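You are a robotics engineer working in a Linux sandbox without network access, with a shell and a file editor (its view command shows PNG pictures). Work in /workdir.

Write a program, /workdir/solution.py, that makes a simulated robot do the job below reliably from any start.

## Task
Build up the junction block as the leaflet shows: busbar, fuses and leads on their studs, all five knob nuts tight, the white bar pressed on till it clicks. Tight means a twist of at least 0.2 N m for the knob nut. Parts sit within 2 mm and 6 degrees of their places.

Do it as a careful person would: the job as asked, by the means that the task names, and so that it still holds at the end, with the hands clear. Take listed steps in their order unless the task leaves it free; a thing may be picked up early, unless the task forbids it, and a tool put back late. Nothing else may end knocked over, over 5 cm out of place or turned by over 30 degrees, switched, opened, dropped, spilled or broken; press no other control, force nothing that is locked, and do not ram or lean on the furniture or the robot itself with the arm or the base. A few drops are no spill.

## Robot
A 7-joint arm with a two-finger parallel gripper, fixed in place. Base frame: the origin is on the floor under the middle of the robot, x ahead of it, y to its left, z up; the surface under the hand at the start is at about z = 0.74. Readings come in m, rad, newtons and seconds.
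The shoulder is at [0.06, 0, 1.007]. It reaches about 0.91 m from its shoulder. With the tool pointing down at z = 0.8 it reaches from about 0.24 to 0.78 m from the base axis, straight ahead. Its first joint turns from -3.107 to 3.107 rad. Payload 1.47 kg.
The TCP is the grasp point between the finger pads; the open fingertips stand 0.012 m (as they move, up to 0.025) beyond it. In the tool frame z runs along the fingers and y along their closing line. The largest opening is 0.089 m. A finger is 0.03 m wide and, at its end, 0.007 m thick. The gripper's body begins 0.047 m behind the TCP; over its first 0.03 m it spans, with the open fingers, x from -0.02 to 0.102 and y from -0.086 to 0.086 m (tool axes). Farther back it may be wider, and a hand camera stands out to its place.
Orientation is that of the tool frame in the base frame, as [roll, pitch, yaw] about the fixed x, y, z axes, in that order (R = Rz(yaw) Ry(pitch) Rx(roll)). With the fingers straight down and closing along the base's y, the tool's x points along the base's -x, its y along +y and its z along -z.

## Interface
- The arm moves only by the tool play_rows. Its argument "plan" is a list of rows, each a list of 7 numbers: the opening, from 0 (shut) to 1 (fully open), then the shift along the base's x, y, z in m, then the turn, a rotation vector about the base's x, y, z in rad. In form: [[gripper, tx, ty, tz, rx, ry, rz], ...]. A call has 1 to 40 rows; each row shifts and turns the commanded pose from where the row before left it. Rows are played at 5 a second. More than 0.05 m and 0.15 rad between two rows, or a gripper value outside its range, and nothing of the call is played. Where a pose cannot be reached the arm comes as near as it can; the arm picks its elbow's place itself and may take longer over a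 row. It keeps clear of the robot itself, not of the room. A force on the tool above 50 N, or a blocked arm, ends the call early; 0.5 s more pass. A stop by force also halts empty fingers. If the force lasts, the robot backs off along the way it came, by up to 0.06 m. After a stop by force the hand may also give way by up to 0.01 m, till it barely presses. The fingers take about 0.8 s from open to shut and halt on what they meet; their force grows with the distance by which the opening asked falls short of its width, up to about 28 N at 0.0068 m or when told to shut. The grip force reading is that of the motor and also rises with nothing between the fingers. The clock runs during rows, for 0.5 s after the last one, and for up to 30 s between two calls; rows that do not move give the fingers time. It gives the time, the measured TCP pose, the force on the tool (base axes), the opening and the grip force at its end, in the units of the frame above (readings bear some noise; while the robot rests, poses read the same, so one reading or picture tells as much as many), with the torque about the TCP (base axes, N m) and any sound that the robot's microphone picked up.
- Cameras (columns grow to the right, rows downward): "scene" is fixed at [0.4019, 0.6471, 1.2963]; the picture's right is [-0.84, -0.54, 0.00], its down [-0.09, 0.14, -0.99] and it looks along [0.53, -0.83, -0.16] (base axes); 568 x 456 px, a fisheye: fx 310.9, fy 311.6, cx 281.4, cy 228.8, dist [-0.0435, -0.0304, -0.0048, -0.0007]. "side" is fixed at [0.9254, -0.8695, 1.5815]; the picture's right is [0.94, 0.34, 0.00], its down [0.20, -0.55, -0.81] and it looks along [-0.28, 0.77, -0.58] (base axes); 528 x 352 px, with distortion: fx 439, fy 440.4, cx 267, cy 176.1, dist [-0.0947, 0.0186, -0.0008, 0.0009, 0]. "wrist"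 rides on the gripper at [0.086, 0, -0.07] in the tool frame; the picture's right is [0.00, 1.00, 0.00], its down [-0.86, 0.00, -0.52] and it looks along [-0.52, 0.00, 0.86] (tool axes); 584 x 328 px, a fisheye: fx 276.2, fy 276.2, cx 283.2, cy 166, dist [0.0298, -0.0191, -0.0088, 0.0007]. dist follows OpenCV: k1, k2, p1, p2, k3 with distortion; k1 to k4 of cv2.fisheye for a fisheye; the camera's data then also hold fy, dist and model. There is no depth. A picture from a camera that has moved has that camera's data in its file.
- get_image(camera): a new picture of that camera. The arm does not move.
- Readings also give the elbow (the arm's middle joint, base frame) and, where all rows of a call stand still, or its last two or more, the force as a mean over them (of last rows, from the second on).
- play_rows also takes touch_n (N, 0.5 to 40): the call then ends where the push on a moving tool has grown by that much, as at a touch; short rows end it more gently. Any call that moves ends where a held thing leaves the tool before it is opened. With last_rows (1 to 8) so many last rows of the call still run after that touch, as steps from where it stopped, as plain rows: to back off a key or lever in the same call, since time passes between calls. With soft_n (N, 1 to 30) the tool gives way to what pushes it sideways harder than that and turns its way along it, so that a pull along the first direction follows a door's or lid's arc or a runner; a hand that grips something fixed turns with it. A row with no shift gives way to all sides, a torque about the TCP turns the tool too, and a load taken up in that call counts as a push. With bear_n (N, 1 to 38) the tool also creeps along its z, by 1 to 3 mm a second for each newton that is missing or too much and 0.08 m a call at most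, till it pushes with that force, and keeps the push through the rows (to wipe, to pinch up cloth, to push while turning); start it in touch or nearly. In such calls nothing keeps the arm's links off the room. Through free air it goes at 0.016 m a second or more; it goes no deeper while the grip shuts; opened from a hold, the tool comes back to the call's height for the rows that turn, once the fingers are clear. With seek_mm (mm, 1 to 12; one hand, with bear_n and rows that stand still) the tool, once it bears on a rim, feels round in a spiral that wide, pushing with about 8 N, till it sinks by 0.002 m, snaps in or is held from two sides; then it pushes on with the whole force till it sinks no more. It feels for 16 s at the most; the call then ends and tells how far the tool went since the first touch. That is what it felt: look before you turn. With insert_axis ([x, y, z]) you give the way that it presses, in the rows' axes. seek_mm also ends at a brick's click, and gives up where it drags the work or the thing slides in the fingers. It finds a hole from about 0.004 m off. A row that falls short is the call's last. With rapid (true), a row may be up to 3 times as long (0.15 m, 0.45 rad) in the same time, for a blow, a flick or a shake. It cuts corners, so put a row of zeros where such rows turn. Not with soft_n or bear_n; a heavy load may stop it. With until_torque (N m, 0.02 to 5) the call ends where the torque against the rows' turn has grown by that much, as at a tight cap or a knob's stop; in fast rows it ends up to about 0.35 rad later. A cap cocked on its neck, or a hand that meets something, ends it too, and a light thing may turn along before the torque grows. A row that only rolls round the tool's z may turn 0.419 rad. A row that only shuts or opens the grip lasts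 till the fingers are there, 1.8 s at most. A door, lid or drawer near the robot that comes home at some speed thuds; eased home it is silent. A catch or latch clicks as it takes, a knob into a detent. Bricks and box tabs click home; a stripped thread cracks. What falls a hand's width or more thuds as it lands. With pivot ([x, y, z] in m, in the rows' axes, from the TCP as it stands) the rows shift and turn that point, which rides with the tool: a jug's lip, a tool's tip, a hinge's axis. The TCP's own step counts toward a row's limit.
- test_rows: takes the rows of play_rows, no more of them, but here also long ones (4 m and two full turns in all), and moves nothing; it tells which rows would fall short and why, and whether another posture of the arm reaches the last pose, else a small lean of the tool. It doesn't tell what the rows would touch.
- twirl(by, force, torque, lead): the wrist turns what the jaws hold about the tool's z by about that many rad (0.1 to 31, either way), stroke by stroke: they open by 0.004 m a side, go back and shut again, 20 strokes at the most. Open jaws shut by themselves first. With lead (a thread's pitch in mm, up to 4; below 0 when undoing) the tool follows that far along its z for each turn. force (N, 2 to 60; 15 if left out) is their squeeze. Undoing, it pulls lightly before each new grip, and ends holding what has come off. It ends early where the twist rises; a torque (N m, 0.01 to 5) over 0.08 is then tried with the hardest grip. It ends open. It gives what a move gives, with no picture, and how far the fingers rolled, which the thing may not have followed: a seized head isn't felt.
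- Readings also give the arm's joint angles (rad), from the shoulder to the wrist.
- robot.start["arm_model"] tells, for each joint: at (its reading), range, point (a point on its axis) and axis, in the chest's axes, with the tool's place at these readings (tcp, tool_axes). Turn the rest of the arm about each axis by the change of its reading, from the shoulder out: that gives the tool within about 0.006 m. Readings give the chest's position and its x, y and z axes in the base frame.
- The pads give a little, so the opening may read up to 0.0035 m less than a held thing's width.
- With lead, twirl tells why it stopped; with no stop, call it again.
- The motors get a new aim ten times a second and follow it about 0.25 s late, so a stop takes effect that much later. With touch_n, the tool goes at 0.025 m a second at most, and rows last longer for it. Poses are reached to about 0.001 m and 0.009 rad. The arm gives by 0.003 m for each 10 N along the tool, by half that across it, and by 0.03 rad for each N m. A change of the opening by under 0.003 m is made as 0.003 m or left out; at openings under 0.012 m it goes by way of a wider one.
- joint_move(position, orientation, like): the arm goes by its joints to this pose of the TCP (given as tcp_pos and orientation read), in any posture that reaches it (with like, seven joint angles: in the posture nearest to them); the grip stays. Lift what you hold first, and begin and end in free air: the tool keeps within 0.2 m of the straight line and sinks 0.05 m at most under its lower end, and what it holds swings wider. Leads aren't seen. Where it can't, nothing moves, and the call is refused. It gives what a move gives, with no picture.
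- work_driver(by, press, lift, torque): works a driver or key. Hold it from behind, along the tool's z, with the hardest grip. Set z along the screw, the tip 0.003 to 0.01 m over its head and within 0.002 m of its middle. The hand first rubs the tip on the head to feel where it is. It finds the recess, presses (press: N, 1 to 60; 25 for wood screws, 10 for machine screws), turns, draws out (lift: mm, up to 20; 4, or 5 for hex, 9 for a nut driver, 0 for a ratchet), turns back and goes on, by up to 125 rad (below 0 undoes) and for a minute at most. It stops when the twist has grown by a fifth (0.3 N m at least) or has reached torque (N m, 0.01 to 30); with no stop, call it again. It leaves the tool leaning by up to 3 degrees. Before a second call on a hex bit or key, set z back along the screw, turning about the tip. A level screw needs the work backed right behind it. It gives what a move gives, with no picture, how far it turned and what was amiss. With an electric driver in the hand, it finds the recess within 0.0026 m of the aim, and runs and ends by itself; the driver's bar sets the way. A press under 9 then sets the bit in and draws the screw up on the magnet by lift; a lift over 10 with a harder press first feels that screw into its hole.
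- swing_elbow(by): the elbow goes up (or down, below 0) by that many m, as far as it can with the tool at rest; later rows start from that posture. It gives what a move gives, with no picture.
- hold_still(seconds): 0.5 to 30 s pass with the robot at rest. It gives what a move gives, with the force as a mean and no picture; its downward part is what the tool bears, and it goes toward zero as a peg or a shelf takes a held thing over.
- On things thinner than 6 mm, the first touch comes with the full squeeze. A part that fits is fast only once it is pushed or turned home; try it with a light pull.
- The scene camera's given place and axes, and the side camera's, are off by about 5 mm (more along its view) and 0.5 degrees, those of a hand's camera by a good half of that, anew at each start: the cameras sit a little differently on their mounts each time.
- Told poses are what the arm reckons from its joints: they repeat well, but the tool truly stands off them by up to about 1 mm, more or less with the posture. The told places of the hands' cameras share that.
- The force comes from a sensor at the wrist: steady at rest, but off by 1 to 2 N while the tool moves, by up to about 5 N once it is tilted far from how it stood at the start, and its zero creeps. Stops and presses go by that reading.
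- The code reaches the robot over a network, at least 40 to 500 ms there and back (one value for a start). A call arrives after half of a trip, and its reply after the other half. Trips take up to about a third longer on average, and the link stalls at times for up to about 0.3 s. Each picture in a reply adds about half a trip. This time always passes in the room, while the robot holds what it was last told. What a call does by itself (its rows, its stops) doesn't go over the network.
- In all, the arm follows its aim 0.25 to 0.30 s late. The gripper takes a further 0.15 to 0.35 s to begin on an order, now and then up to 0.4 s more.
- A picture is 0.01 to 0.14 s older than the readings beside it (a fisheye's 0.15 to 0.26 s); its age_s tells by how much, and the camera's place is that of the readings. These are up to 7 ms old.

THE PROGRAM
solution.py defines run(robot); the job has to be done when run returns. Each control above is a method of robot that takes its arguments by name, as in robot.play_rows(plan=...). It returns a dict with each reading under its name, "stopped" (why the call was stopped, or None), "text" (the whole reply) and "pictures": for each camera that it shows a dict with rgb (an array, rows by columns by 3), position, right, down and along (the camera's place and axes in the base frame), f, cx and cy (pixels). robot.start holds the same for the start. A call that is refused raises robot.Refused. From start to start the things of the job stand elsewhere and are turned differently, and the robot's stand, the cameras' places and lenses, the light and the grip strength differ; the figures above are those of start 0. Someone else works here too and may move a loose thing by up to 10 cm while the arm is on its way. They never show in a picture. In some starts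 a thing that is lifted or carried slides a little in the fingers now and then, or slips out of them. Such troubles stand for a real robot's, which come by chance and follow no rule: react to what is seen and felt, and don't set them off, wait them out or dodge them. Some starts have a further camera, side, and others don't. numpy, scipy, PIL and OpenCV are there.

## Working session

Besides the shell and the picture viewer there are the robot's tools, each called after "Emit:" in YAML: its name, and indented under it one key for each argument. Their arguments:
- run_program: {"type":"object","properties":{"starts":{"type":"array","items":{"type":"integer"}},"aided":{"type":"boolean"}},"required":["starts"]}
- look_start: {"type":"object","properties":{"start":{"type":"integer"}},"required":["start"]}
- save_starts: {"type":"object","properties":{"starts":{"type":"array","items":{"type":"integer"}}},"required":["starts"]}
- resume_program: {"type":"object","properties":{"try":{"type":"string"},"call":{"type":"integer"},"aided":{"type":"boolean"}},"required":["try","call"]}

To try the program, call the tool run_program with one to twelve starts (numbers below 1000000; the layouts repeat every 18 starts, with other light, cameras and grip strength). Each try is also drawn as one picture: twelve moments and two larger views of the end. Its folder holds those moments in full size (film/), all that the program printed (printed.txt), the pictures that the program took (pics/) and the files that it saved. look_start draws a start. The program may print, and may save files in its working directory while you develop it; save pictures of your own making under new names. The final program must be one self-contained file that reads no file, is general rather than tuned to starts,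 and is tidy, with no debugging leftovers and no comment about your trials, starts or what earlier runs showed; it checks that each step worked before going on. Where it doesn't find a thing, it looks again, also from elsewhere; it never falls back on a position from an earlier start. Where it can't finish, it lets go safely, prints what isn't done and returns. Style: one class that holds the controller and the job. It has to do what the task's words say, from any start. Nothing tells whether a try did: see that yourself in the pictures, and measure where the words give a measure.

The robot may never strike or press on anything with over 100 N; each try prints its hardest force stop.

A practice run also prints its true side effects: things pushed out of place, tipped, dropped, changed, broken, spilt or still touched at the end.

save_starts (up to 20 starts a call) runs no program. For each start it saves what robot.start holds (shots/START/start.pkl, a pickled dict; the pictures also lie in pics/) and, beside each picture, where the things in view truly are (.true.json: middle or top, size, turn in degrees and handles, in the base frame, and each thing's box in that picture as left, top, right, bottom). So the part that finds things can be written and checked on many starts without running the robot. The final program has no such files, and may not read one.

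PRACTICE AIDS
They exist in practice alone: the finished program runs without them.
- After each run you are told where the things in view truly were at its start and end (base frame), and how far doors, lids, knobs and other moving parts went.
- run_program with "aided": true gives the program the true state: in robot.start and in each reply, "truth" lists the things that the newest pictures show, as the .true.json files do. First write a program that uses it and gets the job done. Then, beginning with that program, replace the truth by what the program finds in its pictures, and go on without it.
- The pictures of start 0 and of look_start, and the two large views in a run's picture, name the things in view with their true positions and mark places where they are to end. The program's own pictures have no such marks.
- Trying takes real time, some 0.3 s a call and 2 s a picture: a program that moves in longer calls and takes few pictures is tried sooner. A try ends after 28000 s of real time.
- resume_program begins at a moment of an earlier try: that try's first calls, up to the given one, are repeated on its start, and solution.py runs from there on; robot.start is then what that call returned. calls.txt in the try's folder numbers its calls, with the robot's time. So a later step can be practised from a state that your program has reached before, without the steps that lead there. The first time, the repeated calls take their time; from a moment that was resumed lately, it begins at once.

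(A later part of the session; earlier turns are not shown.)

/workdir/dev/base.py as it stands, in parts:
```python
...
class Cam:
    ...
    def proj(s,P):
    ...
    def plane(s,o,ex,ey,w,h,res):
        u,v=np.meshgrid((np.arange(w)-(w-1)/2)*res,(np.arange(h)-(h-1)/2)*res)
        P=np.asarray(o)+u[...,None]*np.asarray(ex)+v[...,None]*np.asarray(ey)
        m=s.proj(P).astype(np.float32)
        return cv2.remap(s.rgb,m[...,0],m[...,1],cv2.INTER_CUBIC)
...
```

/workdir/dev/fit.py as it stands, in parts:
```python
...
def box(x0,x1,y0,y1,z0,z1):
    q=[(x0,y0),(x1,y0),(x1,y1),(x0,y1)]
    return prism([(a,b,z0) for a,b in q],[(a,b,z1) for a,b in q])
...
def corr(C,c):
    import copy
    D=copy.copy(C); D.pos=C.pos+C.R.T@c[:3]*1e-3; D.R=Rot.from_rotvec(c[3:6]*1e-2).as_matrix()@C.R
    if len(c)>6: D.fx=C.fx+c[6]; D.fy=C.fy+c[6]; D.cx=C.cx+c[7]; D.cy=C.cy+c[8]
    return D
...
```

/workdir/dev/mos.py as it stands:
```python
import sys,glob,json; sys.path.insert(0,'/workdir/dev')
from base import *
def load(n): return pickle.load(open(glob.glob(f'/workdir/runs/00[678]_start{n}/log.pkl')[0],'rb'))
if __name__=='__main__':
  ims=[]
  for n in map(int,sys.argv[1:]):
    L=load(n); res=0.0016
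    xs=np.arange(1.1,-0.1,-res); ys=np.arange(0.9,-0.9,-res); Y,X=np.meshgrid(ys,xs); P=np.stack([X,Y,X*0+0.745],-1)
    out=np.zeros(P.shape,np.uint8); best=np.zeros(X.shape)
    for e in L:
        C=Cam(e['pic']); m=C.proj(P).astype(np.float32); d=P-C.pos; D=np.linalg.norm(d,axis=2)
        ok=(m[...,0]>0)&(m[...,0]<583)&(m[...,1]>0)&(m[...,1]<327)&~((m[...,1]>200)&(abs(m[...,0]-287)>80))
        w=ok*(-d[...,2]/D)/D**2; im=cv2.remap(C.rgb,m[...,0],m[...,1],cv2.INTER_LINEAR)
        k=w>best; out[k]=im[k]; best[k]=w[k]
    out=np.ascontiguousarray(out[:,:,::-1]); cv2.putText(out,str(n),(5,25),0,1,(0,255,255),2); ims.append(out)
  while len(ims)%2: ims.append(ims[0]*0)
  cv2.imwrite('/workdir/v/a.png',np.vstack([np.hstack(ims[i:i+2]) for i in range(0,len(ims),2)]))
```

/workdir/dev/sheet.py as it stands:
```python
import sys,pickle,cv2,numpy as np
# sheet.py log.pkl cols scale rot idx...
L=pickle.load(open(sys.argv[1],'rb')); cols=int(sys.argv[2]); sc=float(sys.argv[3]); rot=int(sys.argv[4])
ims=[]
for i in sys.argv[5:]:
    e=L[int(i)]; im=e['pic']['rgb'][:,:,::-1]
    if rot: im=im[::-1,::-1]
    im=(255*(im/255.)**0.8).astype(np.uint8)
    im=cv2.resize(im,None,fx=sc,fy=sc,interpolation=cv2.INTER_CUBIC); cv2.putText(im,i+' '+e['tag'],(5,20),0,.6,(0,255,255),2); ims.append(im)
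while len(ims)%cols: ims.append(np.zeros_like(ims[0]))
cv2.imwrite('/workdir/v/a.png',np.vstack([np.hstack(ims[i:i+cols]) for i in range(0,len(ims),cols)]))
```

View /workdir/v/a.png

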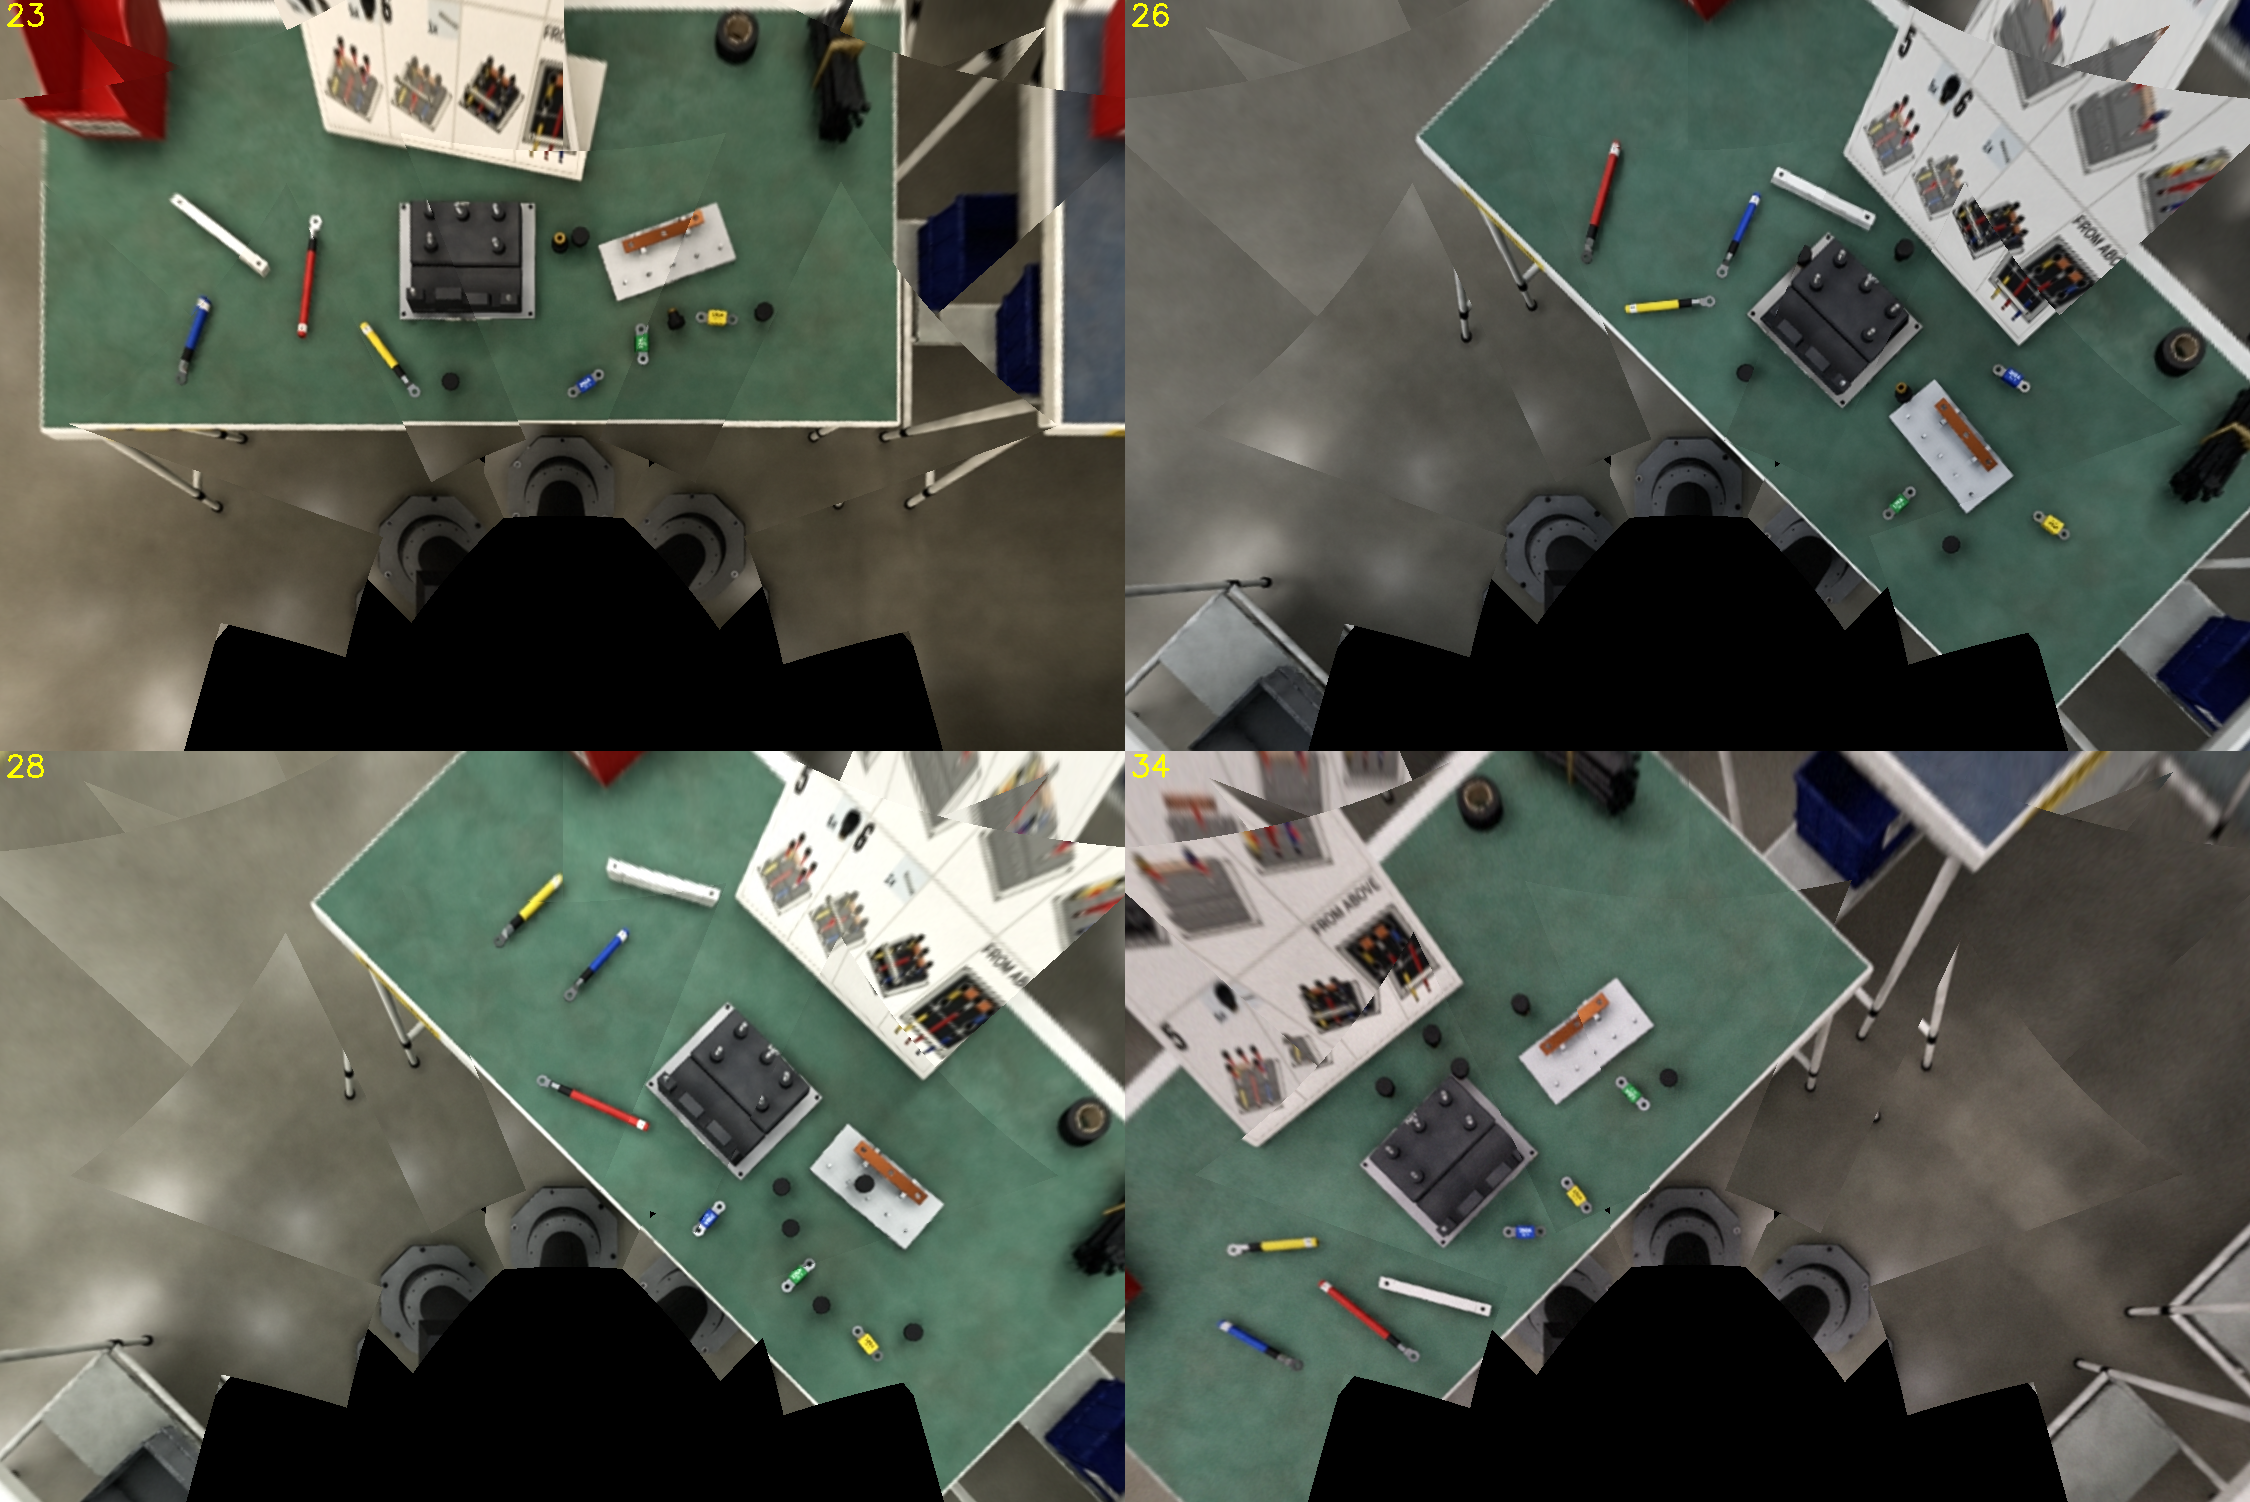

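```bash
cd /workdir && cat > dev/leaf.py <<'EOF'
from mos import *
ims=[]
for n in range(18,36):
    L=load(n); T=None
    for e in L:
        for t in e['truth'] or []:
            if t['name']=='leaflet': T=t
    if T is None:
        for f in glob.glob(f'/workdir/shots/{n%18}/pics/*.true.json'):
            for t in json.load(open(f))['things']:
                if t['name']=='leaflet': T=t
    if n==18: print(T)
    if T is None: print(n,'none'); continue
    c=np.array(T['centre']); a=np.radians(T['yaw']); ex=np.array([np.cos(a),np.sin(a),0]); back=np.array([-ex[1],ex[0],0])
    up=back*np.sin(.55)+np.array([0,0,np.cos(.55)])
    o=c+ex*0.15-up*0.06-back*0.02
    best=min(L,key=lambda e:np.linalg.norm(Cam(e['pic']).proj(o)-[283,140]))
    ims.append(cv2.putText(np.ascontiguousarray(Cam(best['pic']).plane(o,ex,-up,280,330,0.0007)[:,:,::-1]),str(n),(5,25),0,1,(0,0,255),2))
while len(ims)%6: ims.append(ims[0]*0)
cv2.imwrite('/workdir/v/a.png',np.vstack([np.hstack(ims[i:i+6]) for i in range(0,len(ims),6)]))
EOF
cd dev && python leaf.py
```

```text
None
18 none
19 none
20 none
21 none
22 none
23 none
25 none
26 none
27 none
28 none
29 none
30 none
31 none
33 none
34 none
35 none
```

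View /workdir/v/a.png

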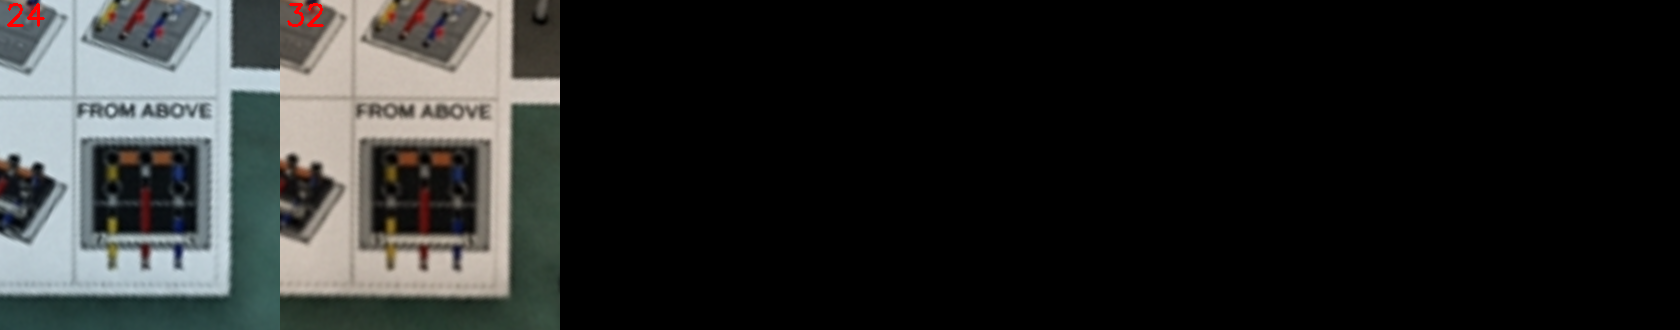

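```bash
cd /workdir && cat > dev/leaf.py <<'EOF'
from mos import *
def truth(n,name):
    out=[]
    for e in load(n):
        for t in e['truth'] or []:
            if t['name']==name: out.append(t)
    for f in glob.glob(f'/workdir/shots/{n%18}/pics/*.true.json'):
        for t in json.load(open(f))['things']:
            if t['name']==name: out.append(t)
    return out[0] if out else None
if __name__=='__main__':
  print(truth(24,'leaflet'),truth(24,'green strip fuse'),truth(32,'leaflet'),truth(32,'green strip fuse'))
  ims=[]
  for n in range(18,36):
    L=load(n); G=truth(n,'green strip fuse')
    a=np.radians(G['yaw']); ex=np.array([np.cos(a),np.sin(a),0]); back=np.array([-ex[1],ex[0],0])
    c=np.array(G['centre'])+back*0.4-ex*0.28; c[2]=0.873
    up=back*np.sin(.55)+np.array([0,0,np.cos(.55)])
    o=c+ex*0.15-up*0.06-back*0.02
    best=min(L,key=lambda e:np.linalg.norm(Cam(e['pic']).proj(o)-[283,140]))
    ims.append(cv2.putText(np.ascontiguousarray(Cam(best['pic']).plane(o,ex,-up,330,330,0.0008)[:,:,::-1]),str(n),(5,25),0,1,(0,0,255),2))
  while len(ims)%6: ims.append(ims[0]*0)
  cv2.imwrite('/workdir/v/a.png',np.vstack([np.hstack(ims[i:i+6]) for i in range(0,len(ims),6)]))
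EOF
cd dev && python leaf.py
```

```text
{'name': 'leaflet', 'centre': [0.804, -0.018, 0.873], 'size': [0.42, 0.193, 0.265], 'yaw': -85.0, 'tilt': 0, 'foot_top_z': [0.74, 1.005]} {'name': 'green strip fuse', 'centre': [0.4, -0.28, 0.747], 'size': [0.019, 0.068, 0.014], 'yaw': -90.0, 'tilt': 0, 'foot_top_z': [0.74, 0.754]} {'name': 'leaflet', 'centre': [0.802, 0.263, 0.873], 'size': [0.42, 0.193, 0.265], 'yaw': -90.0, 'tilt': 0, 'foot_top_z': [0.74, 1.005]} {'name': 'green strip fuse', 'centre': [0.35, -0.03, 0.747], 'size': [0.019, 0.068, 0.014], 'yaw': -90.0, 'tilt': 0, 'foot_top_z': [0.74, 0.754]}
```

View /workdir/v/a.png

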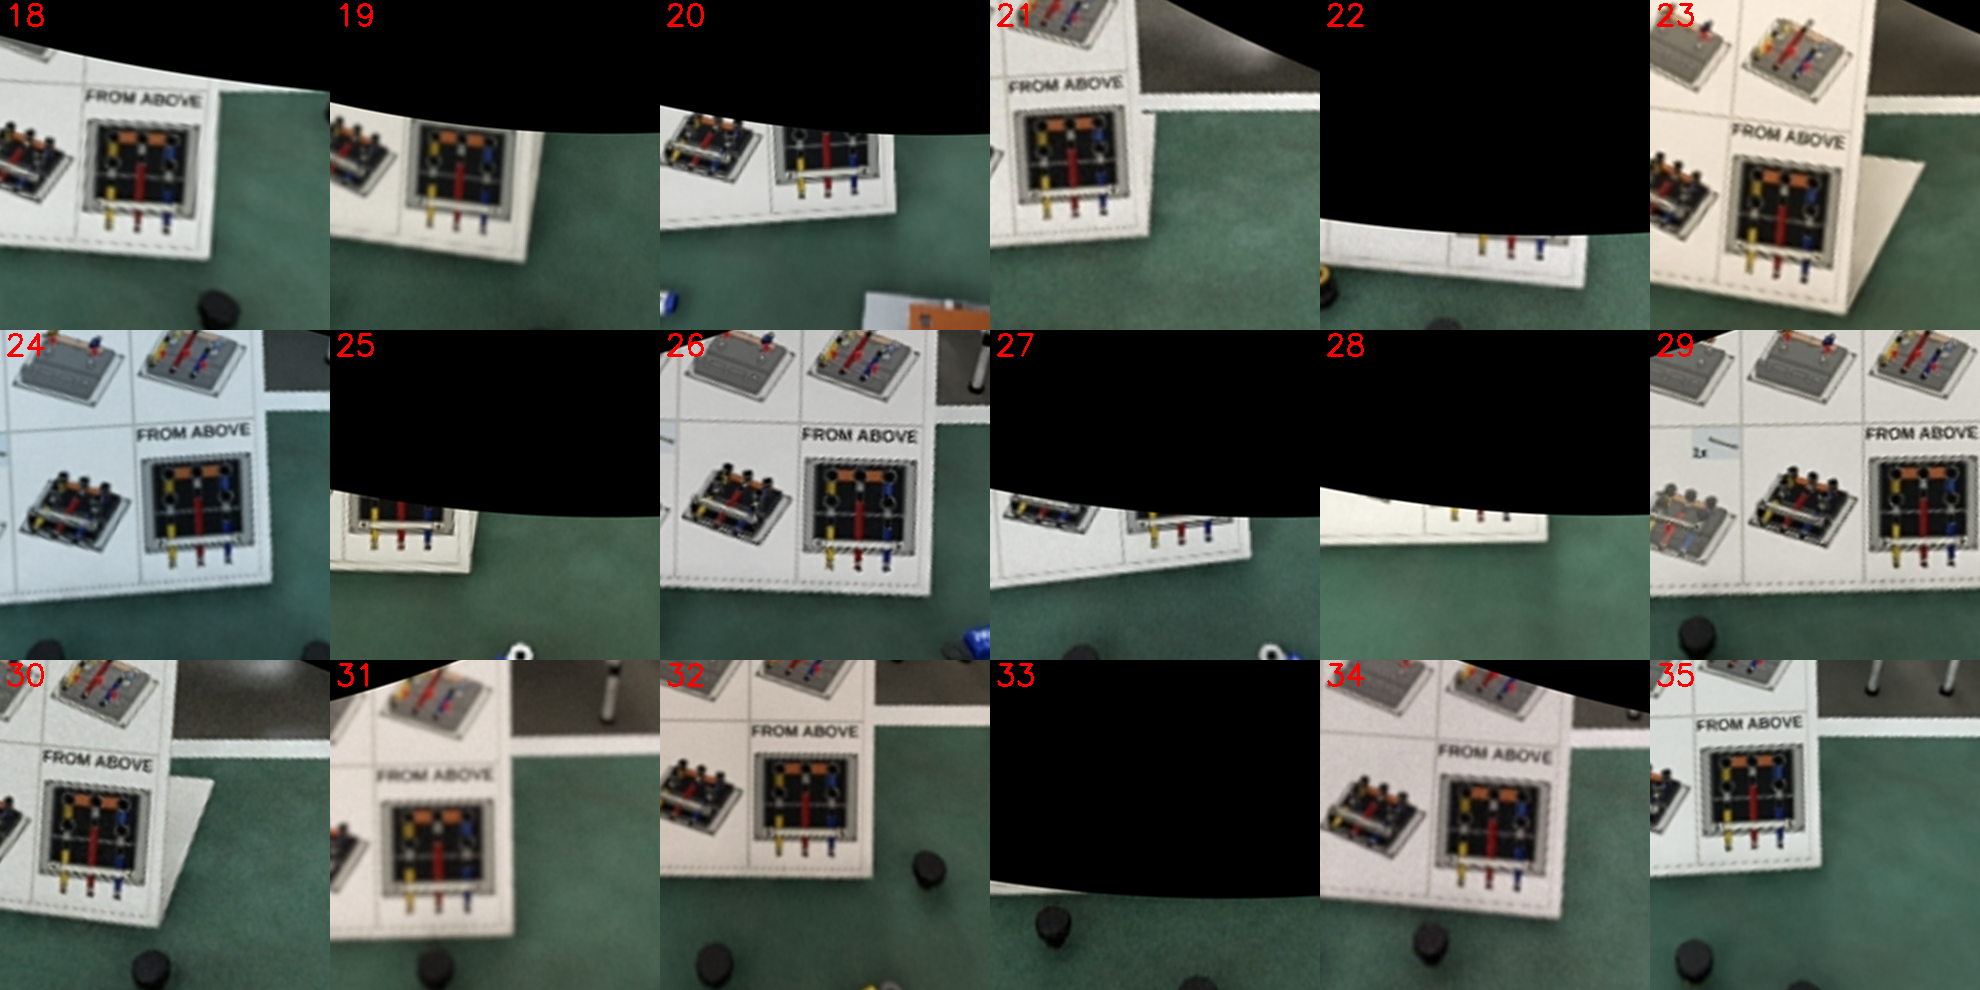

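```bash
cd /workdir && python - <<'EOF'
import sys; sys.path.insert(0,'dev')
from base import *
L=pickle.load(open('runs/003_start6/log.pkl','rb'))
print([(i,e['tag']) for i,e in enumerate(L)])
c=np.array([0.804,-0.018,0.873]); a=np.radians(-85); ex=np.array([np.cos(a),np.sin(a),0]); back=np.array([-ex[1],ex[0],0]); up=back*np.sin(.55)+np.array([0,0,np.cos(.55)])
ims=[]
for e in L:
    if 'leaf' in e['tag'] or 'lf' in e['tag']:
        ims.append(Cam(e['pic']).plane(c-back*.02,ex,-up,900,680,0.0005)[:,:,::-1])
print(len(ims))
if ims:
    while len(ims)%2: ims.append(ims[0]*0)
    cv2.imwrite('v/a.png',np.vstack([np.hstack(ims[i:i+2]) for i in range(0,min(4,len(ims)),2)]))
EOF
```

```text
[(0, 'leaf'), (1, 'leaf'), (2, 'leaf'), (3, 'leaf'), (4, 'leaf'), (5, 'leaf'), (6, 'leaf'), (7, 'block'), (8, 'block'), (9, 'block'), (10, 'block'), (11, 'block'), (12, 'block'), (13, 'block'), (14, 'board'), (15, 'board'), (16, 'nut'), (17, 'nut'), (18, 'lead'), (19, 'lead'), (20, 'bar')]
7
```

View /workdir/v/a.png

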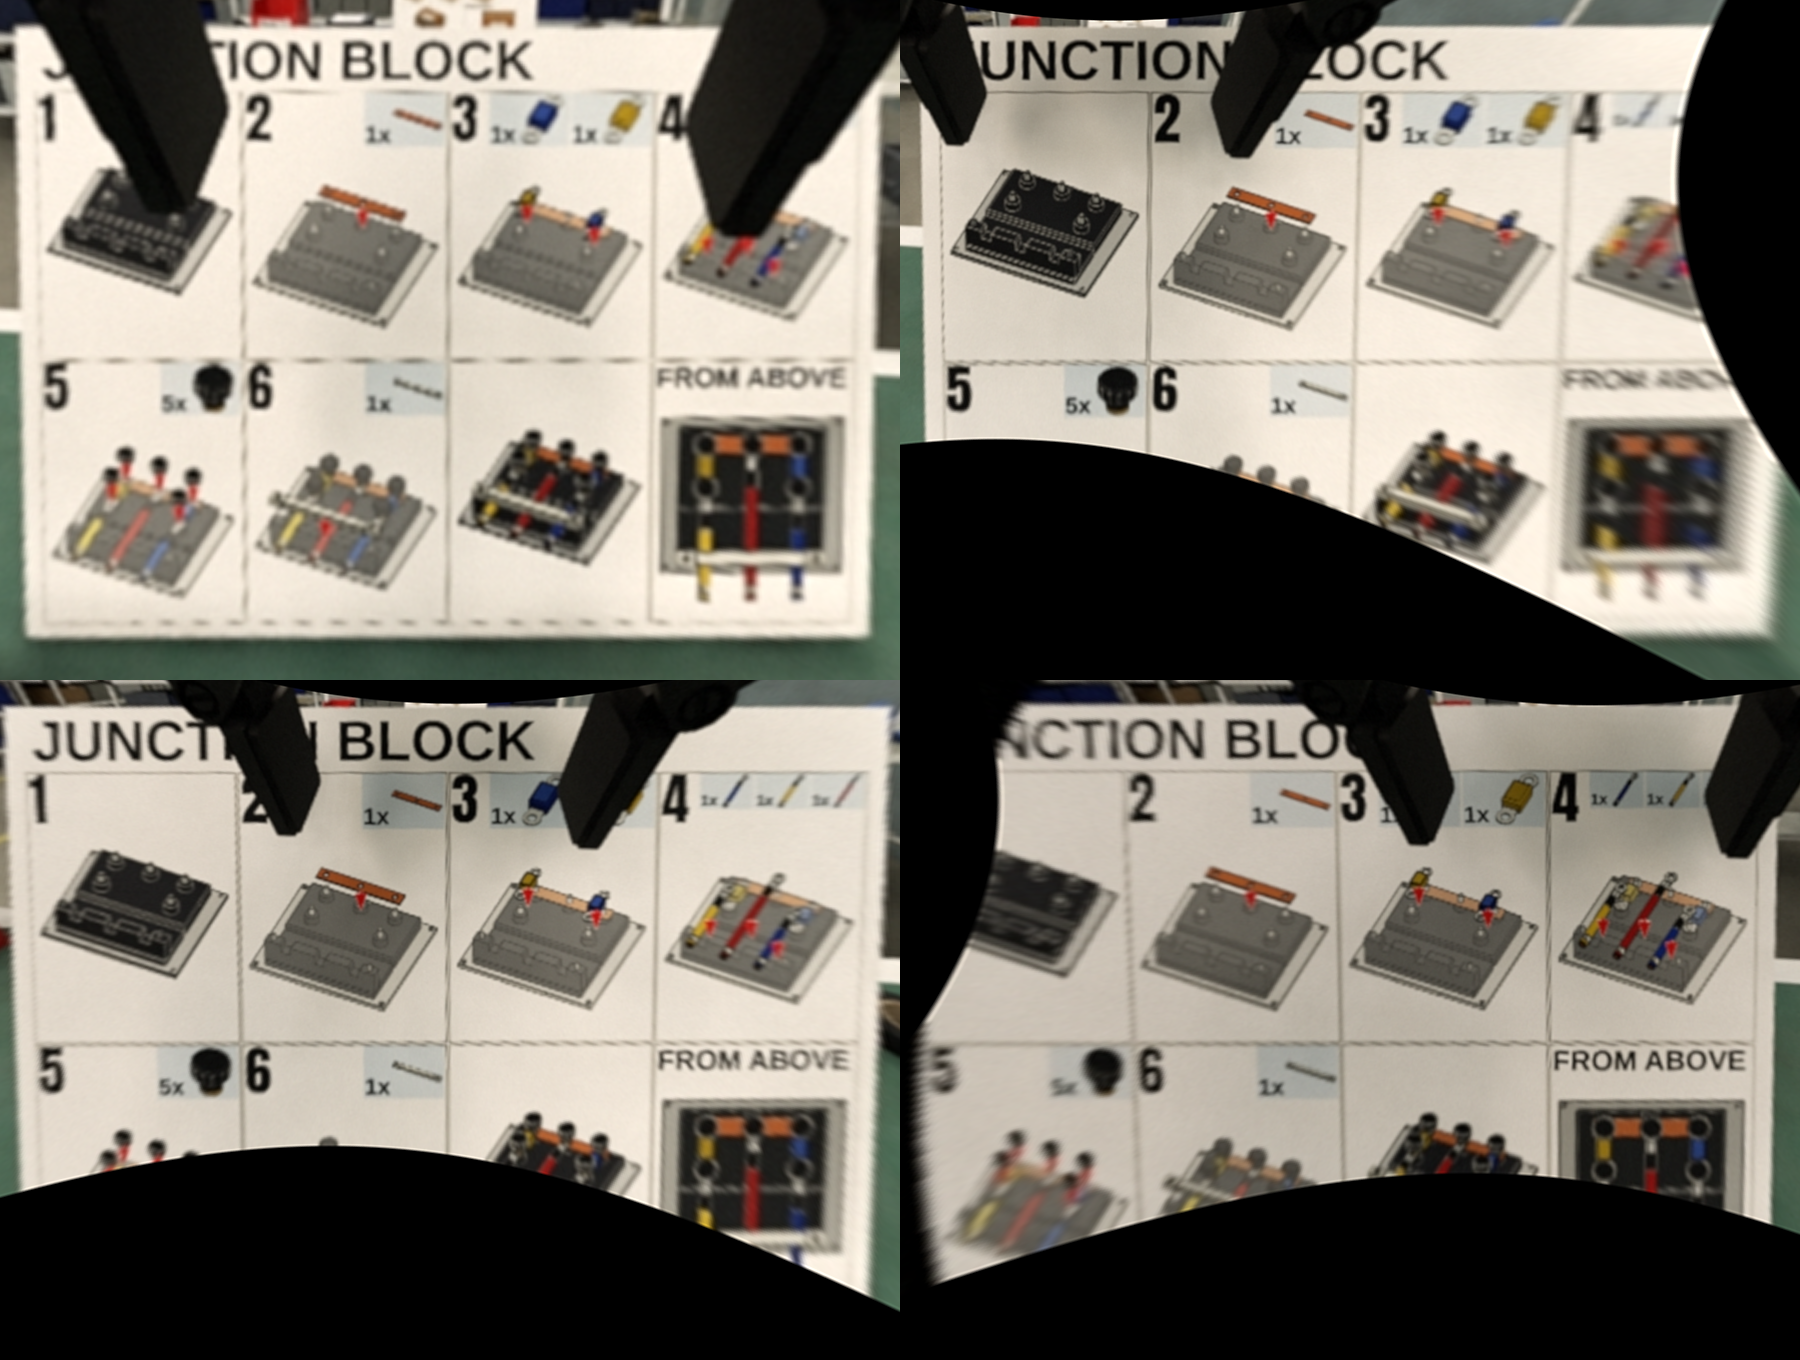

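```bash
cd /workdir && python dev/sheet.py runs/005_start6/log.pkl 3 1.1 1 0 1 4 5 8 9 12 13 15 19 20 22 && python - <<'EOF'
import pickle,numpy as np
s=pickle.load(open('shots/6/start.pkl','rb'))
print(s['arm_model']); print({k:v for k,v in s['pictures']['wrist'].items() if k!='rgb'})
EOF
```

```text
{'at': [-0.59586, -0.37315, -0.07051, 2.00765, -0.02513, 1.50587, 2.48186], 'range': [[-3.05433, 3.05433], [-2.02458, 2.05949], [-3.05433, 3.05433], [-0.05236, 3.15905], [-3.05433, 3.05433], [-1.65806, 3.10669], [-3.05433, 3.05433]], 'point': [[0.06, 0.0, 0.0], [0.06, 0.0, 0.0], [-0.0284, 0.06, 0.2728], [0.0099, 0.0295, 0.2919], [0.2826, -0.1847, 0.3472], [0.2826, -0.1847, 0.3472], [0.3427, -0.2312, 0.2502]], 'axis': [[0.0, 0.0, 1.0], [0.5613, 0.8276, 0.0], [-0.3017, 0.2046, 0.9312], [0.6142, 0.7887, 0.0257], [0.7884, -0.6118, -0.0644], [0.6131, 0.79, 0.0006], [0.0008, 0.0002, -1.0]], 'slides': [False, False, False, False, False, False, False], 'tcp': [0.3428, -0.2312, 0.1004], 'tool_axes': [[-1.0, 0.0003, -0.0008], [0.0003, 1.0, 0.0002], [0.0008, 0.0002, -1.0]]}
{'position': array([ 0.2559, -0.2315,  1.1775]), 'right': array([3.e-04, 1.e+00, 5.e-04]), 'down': array([ 8.554e-01, -5.000e-04,  5.180e-01]), 'along': array([ 5.180e-01,  4.000e-04, -8.554e-01]), 'f': 276.2, 'cx': 283.2, 'cy': 166.0, 'fy': 276.2, 'dist': array([ 0.0298, -0.0191, -0.0088,  0.0007]), 'model': 'fisheye', 'age_s': 0.209}
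```

View /workdir/v/a.png

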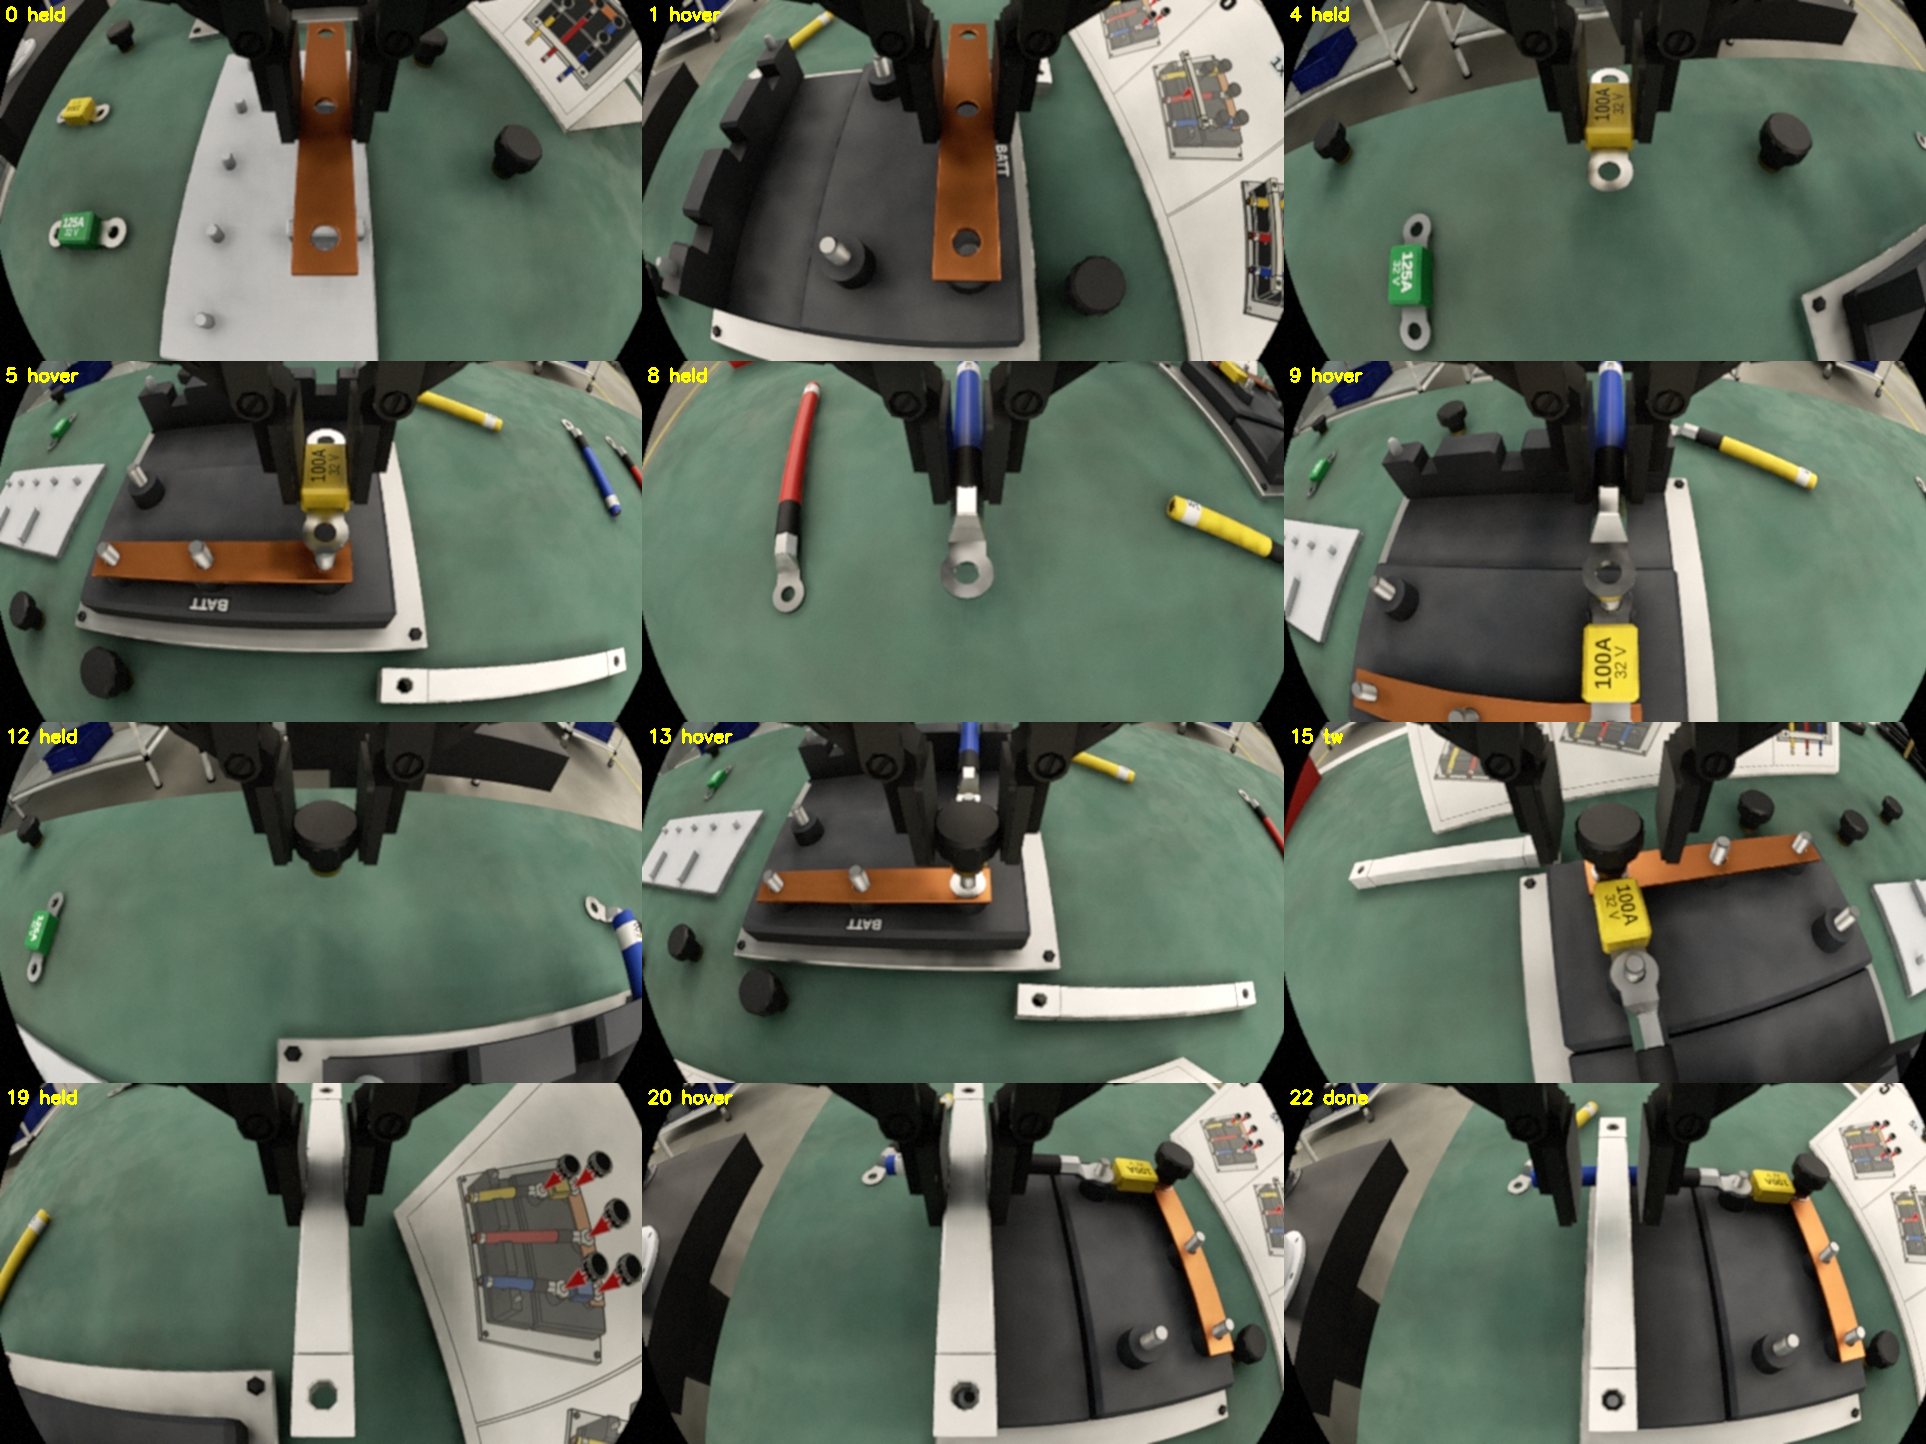

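```bash
cd /workdir/dev && cat > col.py <<'EOF'
from leaf import *
import matplotlib
EOF
python -c "import matplotlib; print(matplotlib.__version__)"; cat > col.py <<'EOF'
from leaf import *
S={}
for n in range(18,36):
    L=load(n); mats=[]
    for e in L:
        im=e['pic']['rgb'].astype(float); r,g,b=im[...,0],im[...,1],im[...,2]
        m=(g>1.15*r)&(g>1.0*b)&(g>35)
        mats.append(np.median(im[m],0) if m.sum()>3000 else np.full(3,np.nan))
    mat=np.nanmedian(mats,0); 
    loc={}
    for e in L:
        C=Cam(e['pic'])
        for t in e['truth'] or []:
            c=np.array(t['centre']); a=np.radians(t['yaw']); u=np.array([np.cos(a),np.sin(a),0]); v=np.array([-u[1],u[0],0]); top=c.copy(); top[2]=t['foot_top_z'][1]
            nm=t['name']
            if 'lead' in nm: P={nm.split()[0]+'L':[top-v*d for d in(0,.02,.04)]}
            elif 'fuse' in nm: P={nm.split()[0]+'F':[top+v*d*.011 for d in(-1,1)]}
            elif 'busbar' in nm: P={'copper':[top+u*d for d in(-.03,.03,.02,-.02)]}
            elif 'bar' in nm: P={'white':[top+u*d for d in(-.03,.03,0)]}
            elif 'board' in nm: P={'board':[c+u*d-v*.005+[0,0,-.001] for d in(-.085,.085)]}
            elif 'nut' in nm and t['tilt']==0: P={'nut':[top]}
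            else: continue
            for k,ps in P.items():
                for p in ps:
                    x,y=C.proj(p)
                    if 20<x<564 and 3<y<200: S.setdefault(k,[]).append(np.r_[C.rgb[int(round(y)),int(round(x))],mat]); loc.setdefault(k,[]).append(S[k][-1][:3])
    print(n,'mat',mat,'G per pic',np.array(mats)[:,1],'white',np.median(loc['white'],0),'board',np.median(loc['board'],0),'nut',np.median(loc['nut'],0), 'max',np.percentile(L[3]['pic']['rgb'],99))
for k,v in S.items():
    v=np.array(v); q=v[:,:3]/v[:,3:]*[66,104,84]
    print(k,len(v),np.percentile(q,5,axis=0).round(),np.median(q,0).round(),np.percentile(q,95,axis=0).round())
EOF
python col.py
```

```text
18 mat [67. 95. 83.] G per pic [108.  95.  99.  91.  98.  90.  95.] white [245. 251. 253.] board [180.5 188.5 194.5] nut [25. 26. 28.] max 199.0
19 mat [60. 86. 72.] G per pic [93. 89. 89. 84. 75. 86. 81.] white [211. 215. 204.] board [179. 184. 182.] nut [24.5 26.  26. ] max 197.0
20 mat [68. 95. 83.] G per pic [ 89.  92.  86.  97.  95.  95. 104.] white [226. 229. 227.] board [178.5 184.  188. ] nut [29. 30. 31.] max 214.0
21 mat [ 76. 103.  87.] G per pic [103.  89.  99. 103. 103. 107. 110.] white [232.  231.5 228. ] board [214.  216.5 218.5] nut [27.5 26.5 27.5] max 212.0
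22 mat [ 88. 119. 103.] G per pic [119. 111. 113. 121. 116. 120. 129.] white [243.5 245.5 245.5] board [222. 224. 229.] nut [33. 35. 35.] max 240.0
23 mat [75. 98. 77.] G per pic [105.  96. 100.  99.  90.  98.  98.] white [254. 254. 253.] board [216.5 210.5 201.5] nut [29.5 32.5 28. ] max 232.0
24 mat [58. 95. 90.] G per pic [ 92.  87.  89.  95. 101.  97. 107.] white [211. 231. 244.] board [170. 191. 208.] nut [24.5 28.5 32.5] max 218.0
25 mat [64. 87. 70.] G per pic [83. 87. 81. 88. 89. 99. 85.] white [221. 225. 218.] board [178. 181. 178.] nut [30. 31. 30.] max 200.0
26 mat [68. 96. 84.] G per pic [89. 84. 88. 96. 96. 99. 99.] white [218.  222.5 222.5] board [169.5 175.  181.5] nut [29.5 30.  32. ] max 216.0
27 mat [66. 93. 83.] G per pic [103.  93.  97.  95.  89.  93.  92.] white [234.5 236.5 236.5] board [195. 199. 204.] nut [30. 32. 32.] max 217.0
28 mat [ 90. 124. 103.] G per pic [117. 114. 130. 122. 124. 130. 131.] white [255. 255. 255.] board [223. 226. 225.] nut [35.5 36.5 36.5] max 241.0
29 mat [ 79. 111.  94.] G per pic [ 99. 110.  99. 111. 112. 114. 127.] white [247. 248. 245.] board [218.5 222.5 224. ] nut [30.5 32.5 32.5] max 230.0
30 mat [62. 90. 77.] G per pic [90. 84. 86. 92. 94. 84. 93.] white [218. 224. 222.] board [177. 184. 191.] nut [21.  22.5 25. ] max 202.0
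31 mat [74. 96. 79.] G per pic [ 96.  86.  93.  89. 111.  99. 107.] white [236. 229. 223.] board [194.  189.  187.5] nut [28.5 27.5 25.5] max 210.0Traceback (most recent call last):
  File "<string>", line 1, in <module>
    import matplotlib; print(matplotlib.__version__)
    ^^^^^^^^^^^^^^^^^
ModuleNotFoundError: No module named 'matplotlib'
Traceback (most recent call last):
  File "/workdir/dev/col.py", line 27, in <module>
    print(n,'mat',mat,'G per pic',np.array(mats)[:,1],'white',np.median(loc['white'],0),'board',np.median(loc['board'],0),'nut',np.median(loc['nut'],0), 'max',np.percentile(L[3]['pic']['rgb'],99))
                                                                                                          ~~~^^^^^^^^^
KeyError: 'board'
```

```bash
cd /workdir/dev && sed -i "s/np.median(loc\['board'\],0)/0/" col.py && python col.py | tail -14
```

```text
32 mat [64. 85. 70.] G per pic [89. 77. 85. 84. 82. 88. 95.] white [230. 223. 214.] board 0 nut [27. 26. 26.] max 214.0
33 mat [71. 97. 81.] G per pic [ 93.  83. 106. 102. 100.  94.  97.] white [235.5 236.5 229. ] board 0 nut [27. 29. 28.] max 217.0
34 mat [ 80. 105.  91.] G per pic [105. 110. 102. 105. 103. 122.  98.] white [254. 250. 251.] board 0 nut [39. 35. 37.] max 213.0
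35 mat [69. 99. 85.] G per pic [ 99.  93. 100.  97. 112.  96. 105.] white [230.5 237.  237.5] board 0 nut [33. 34. 35.] max 204.0
redL 165 [87. 23. 19.] [165.  63.  55.] [191.  97.  81.]
white 173 [181. 211. 199.] [221. 252. 233.] [247. 277. 275.]
copper 156 [89. 52. 17.] [119.  69.  29.] [191. 143.  75.]
nut 164 [18. 22. 22.] [27. 31. 30.] [40. 46. 44.]
yellowF 45 [ 91. 102.  26.] [188. 198.  60.] [226. 238. 105.]
blueF 37 [24. 51. 95.] [ 38.  72. 150.] [128. 169. 226.]
yellowL 122 [117. 137.  47.] [193. 207.  66.] [232. 244.  90.]
greenF 19 [ 36. 102.  57.] [ 45. 129.  67.] [ 85. 170. 108.]
board 51 [158. 185. 176.] [178. 206. 198.] [201. 226. 221.]
blueL 181 [30. 61. 99.] [ 42.  77. 158.] [ 63. 102. 185.]
```

```bash
cd /workdir/dev && cat > fing.py <<'EOF'
from fit import *
L=pickle.load(open('/workdir/runs/004_start6/log.pkl','rb'))
ims=[]
for i in (33,34,35,37):
    e=L[i]; C=corr(Cam(e['pic']),np.array([-1.6,-0.3,1.0,-0.1,0.3,-0.13])); st=e['state']; R=Rot.from_euler('xyz',st['orientation']).as_matrix(); p=np.array(st['tcp_pos']); w=st['grip_width']*1e3
    tip=np.interp(w,[0,22,31,53,70,88.8],[25,25.3,25.2,22.9,19,12.6]); sc=3
    im=cv2.resize((255*(C.rgb[:,:,::-1]/255.)**.5).astype(np.uint8),None,fx=sc,fy=sc,interpolation=cv2.INTER_CUBIC)
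    for (x,t,z0,z1),col in zip([(15,7,12,0),(15,14,35,12),(15,24,60,35)],[(0,0,255),(0,255,255),(255,0,255)]):
      for sg in(-1,):
        s=box(-x,x,*sorted([sg*w/2,sg*(w/2+t)]),tip-z0,tip-z1)
        for a,b,_,_ in s.E:
            P=s.V[a]+np.linspace(0,1,12)[:,None]*(s.V[b]-s.V[a]); uv=(C.proj(P@R.T*1e-3+p)+.5)*sc-.5
            cv2.polylines(im,[uv.round().astype(np.int32)],False,col,1)
    ims.append(im[160*sc:,40*sc:540*sc][::-1,::-1]); print(w)
cv2.imwrite('/workdir/v/a.png',np.vstack(ims))
EOF
python fing.py
```

```text
88.7
52.900000000000006
30.8
13.299999999999999
```

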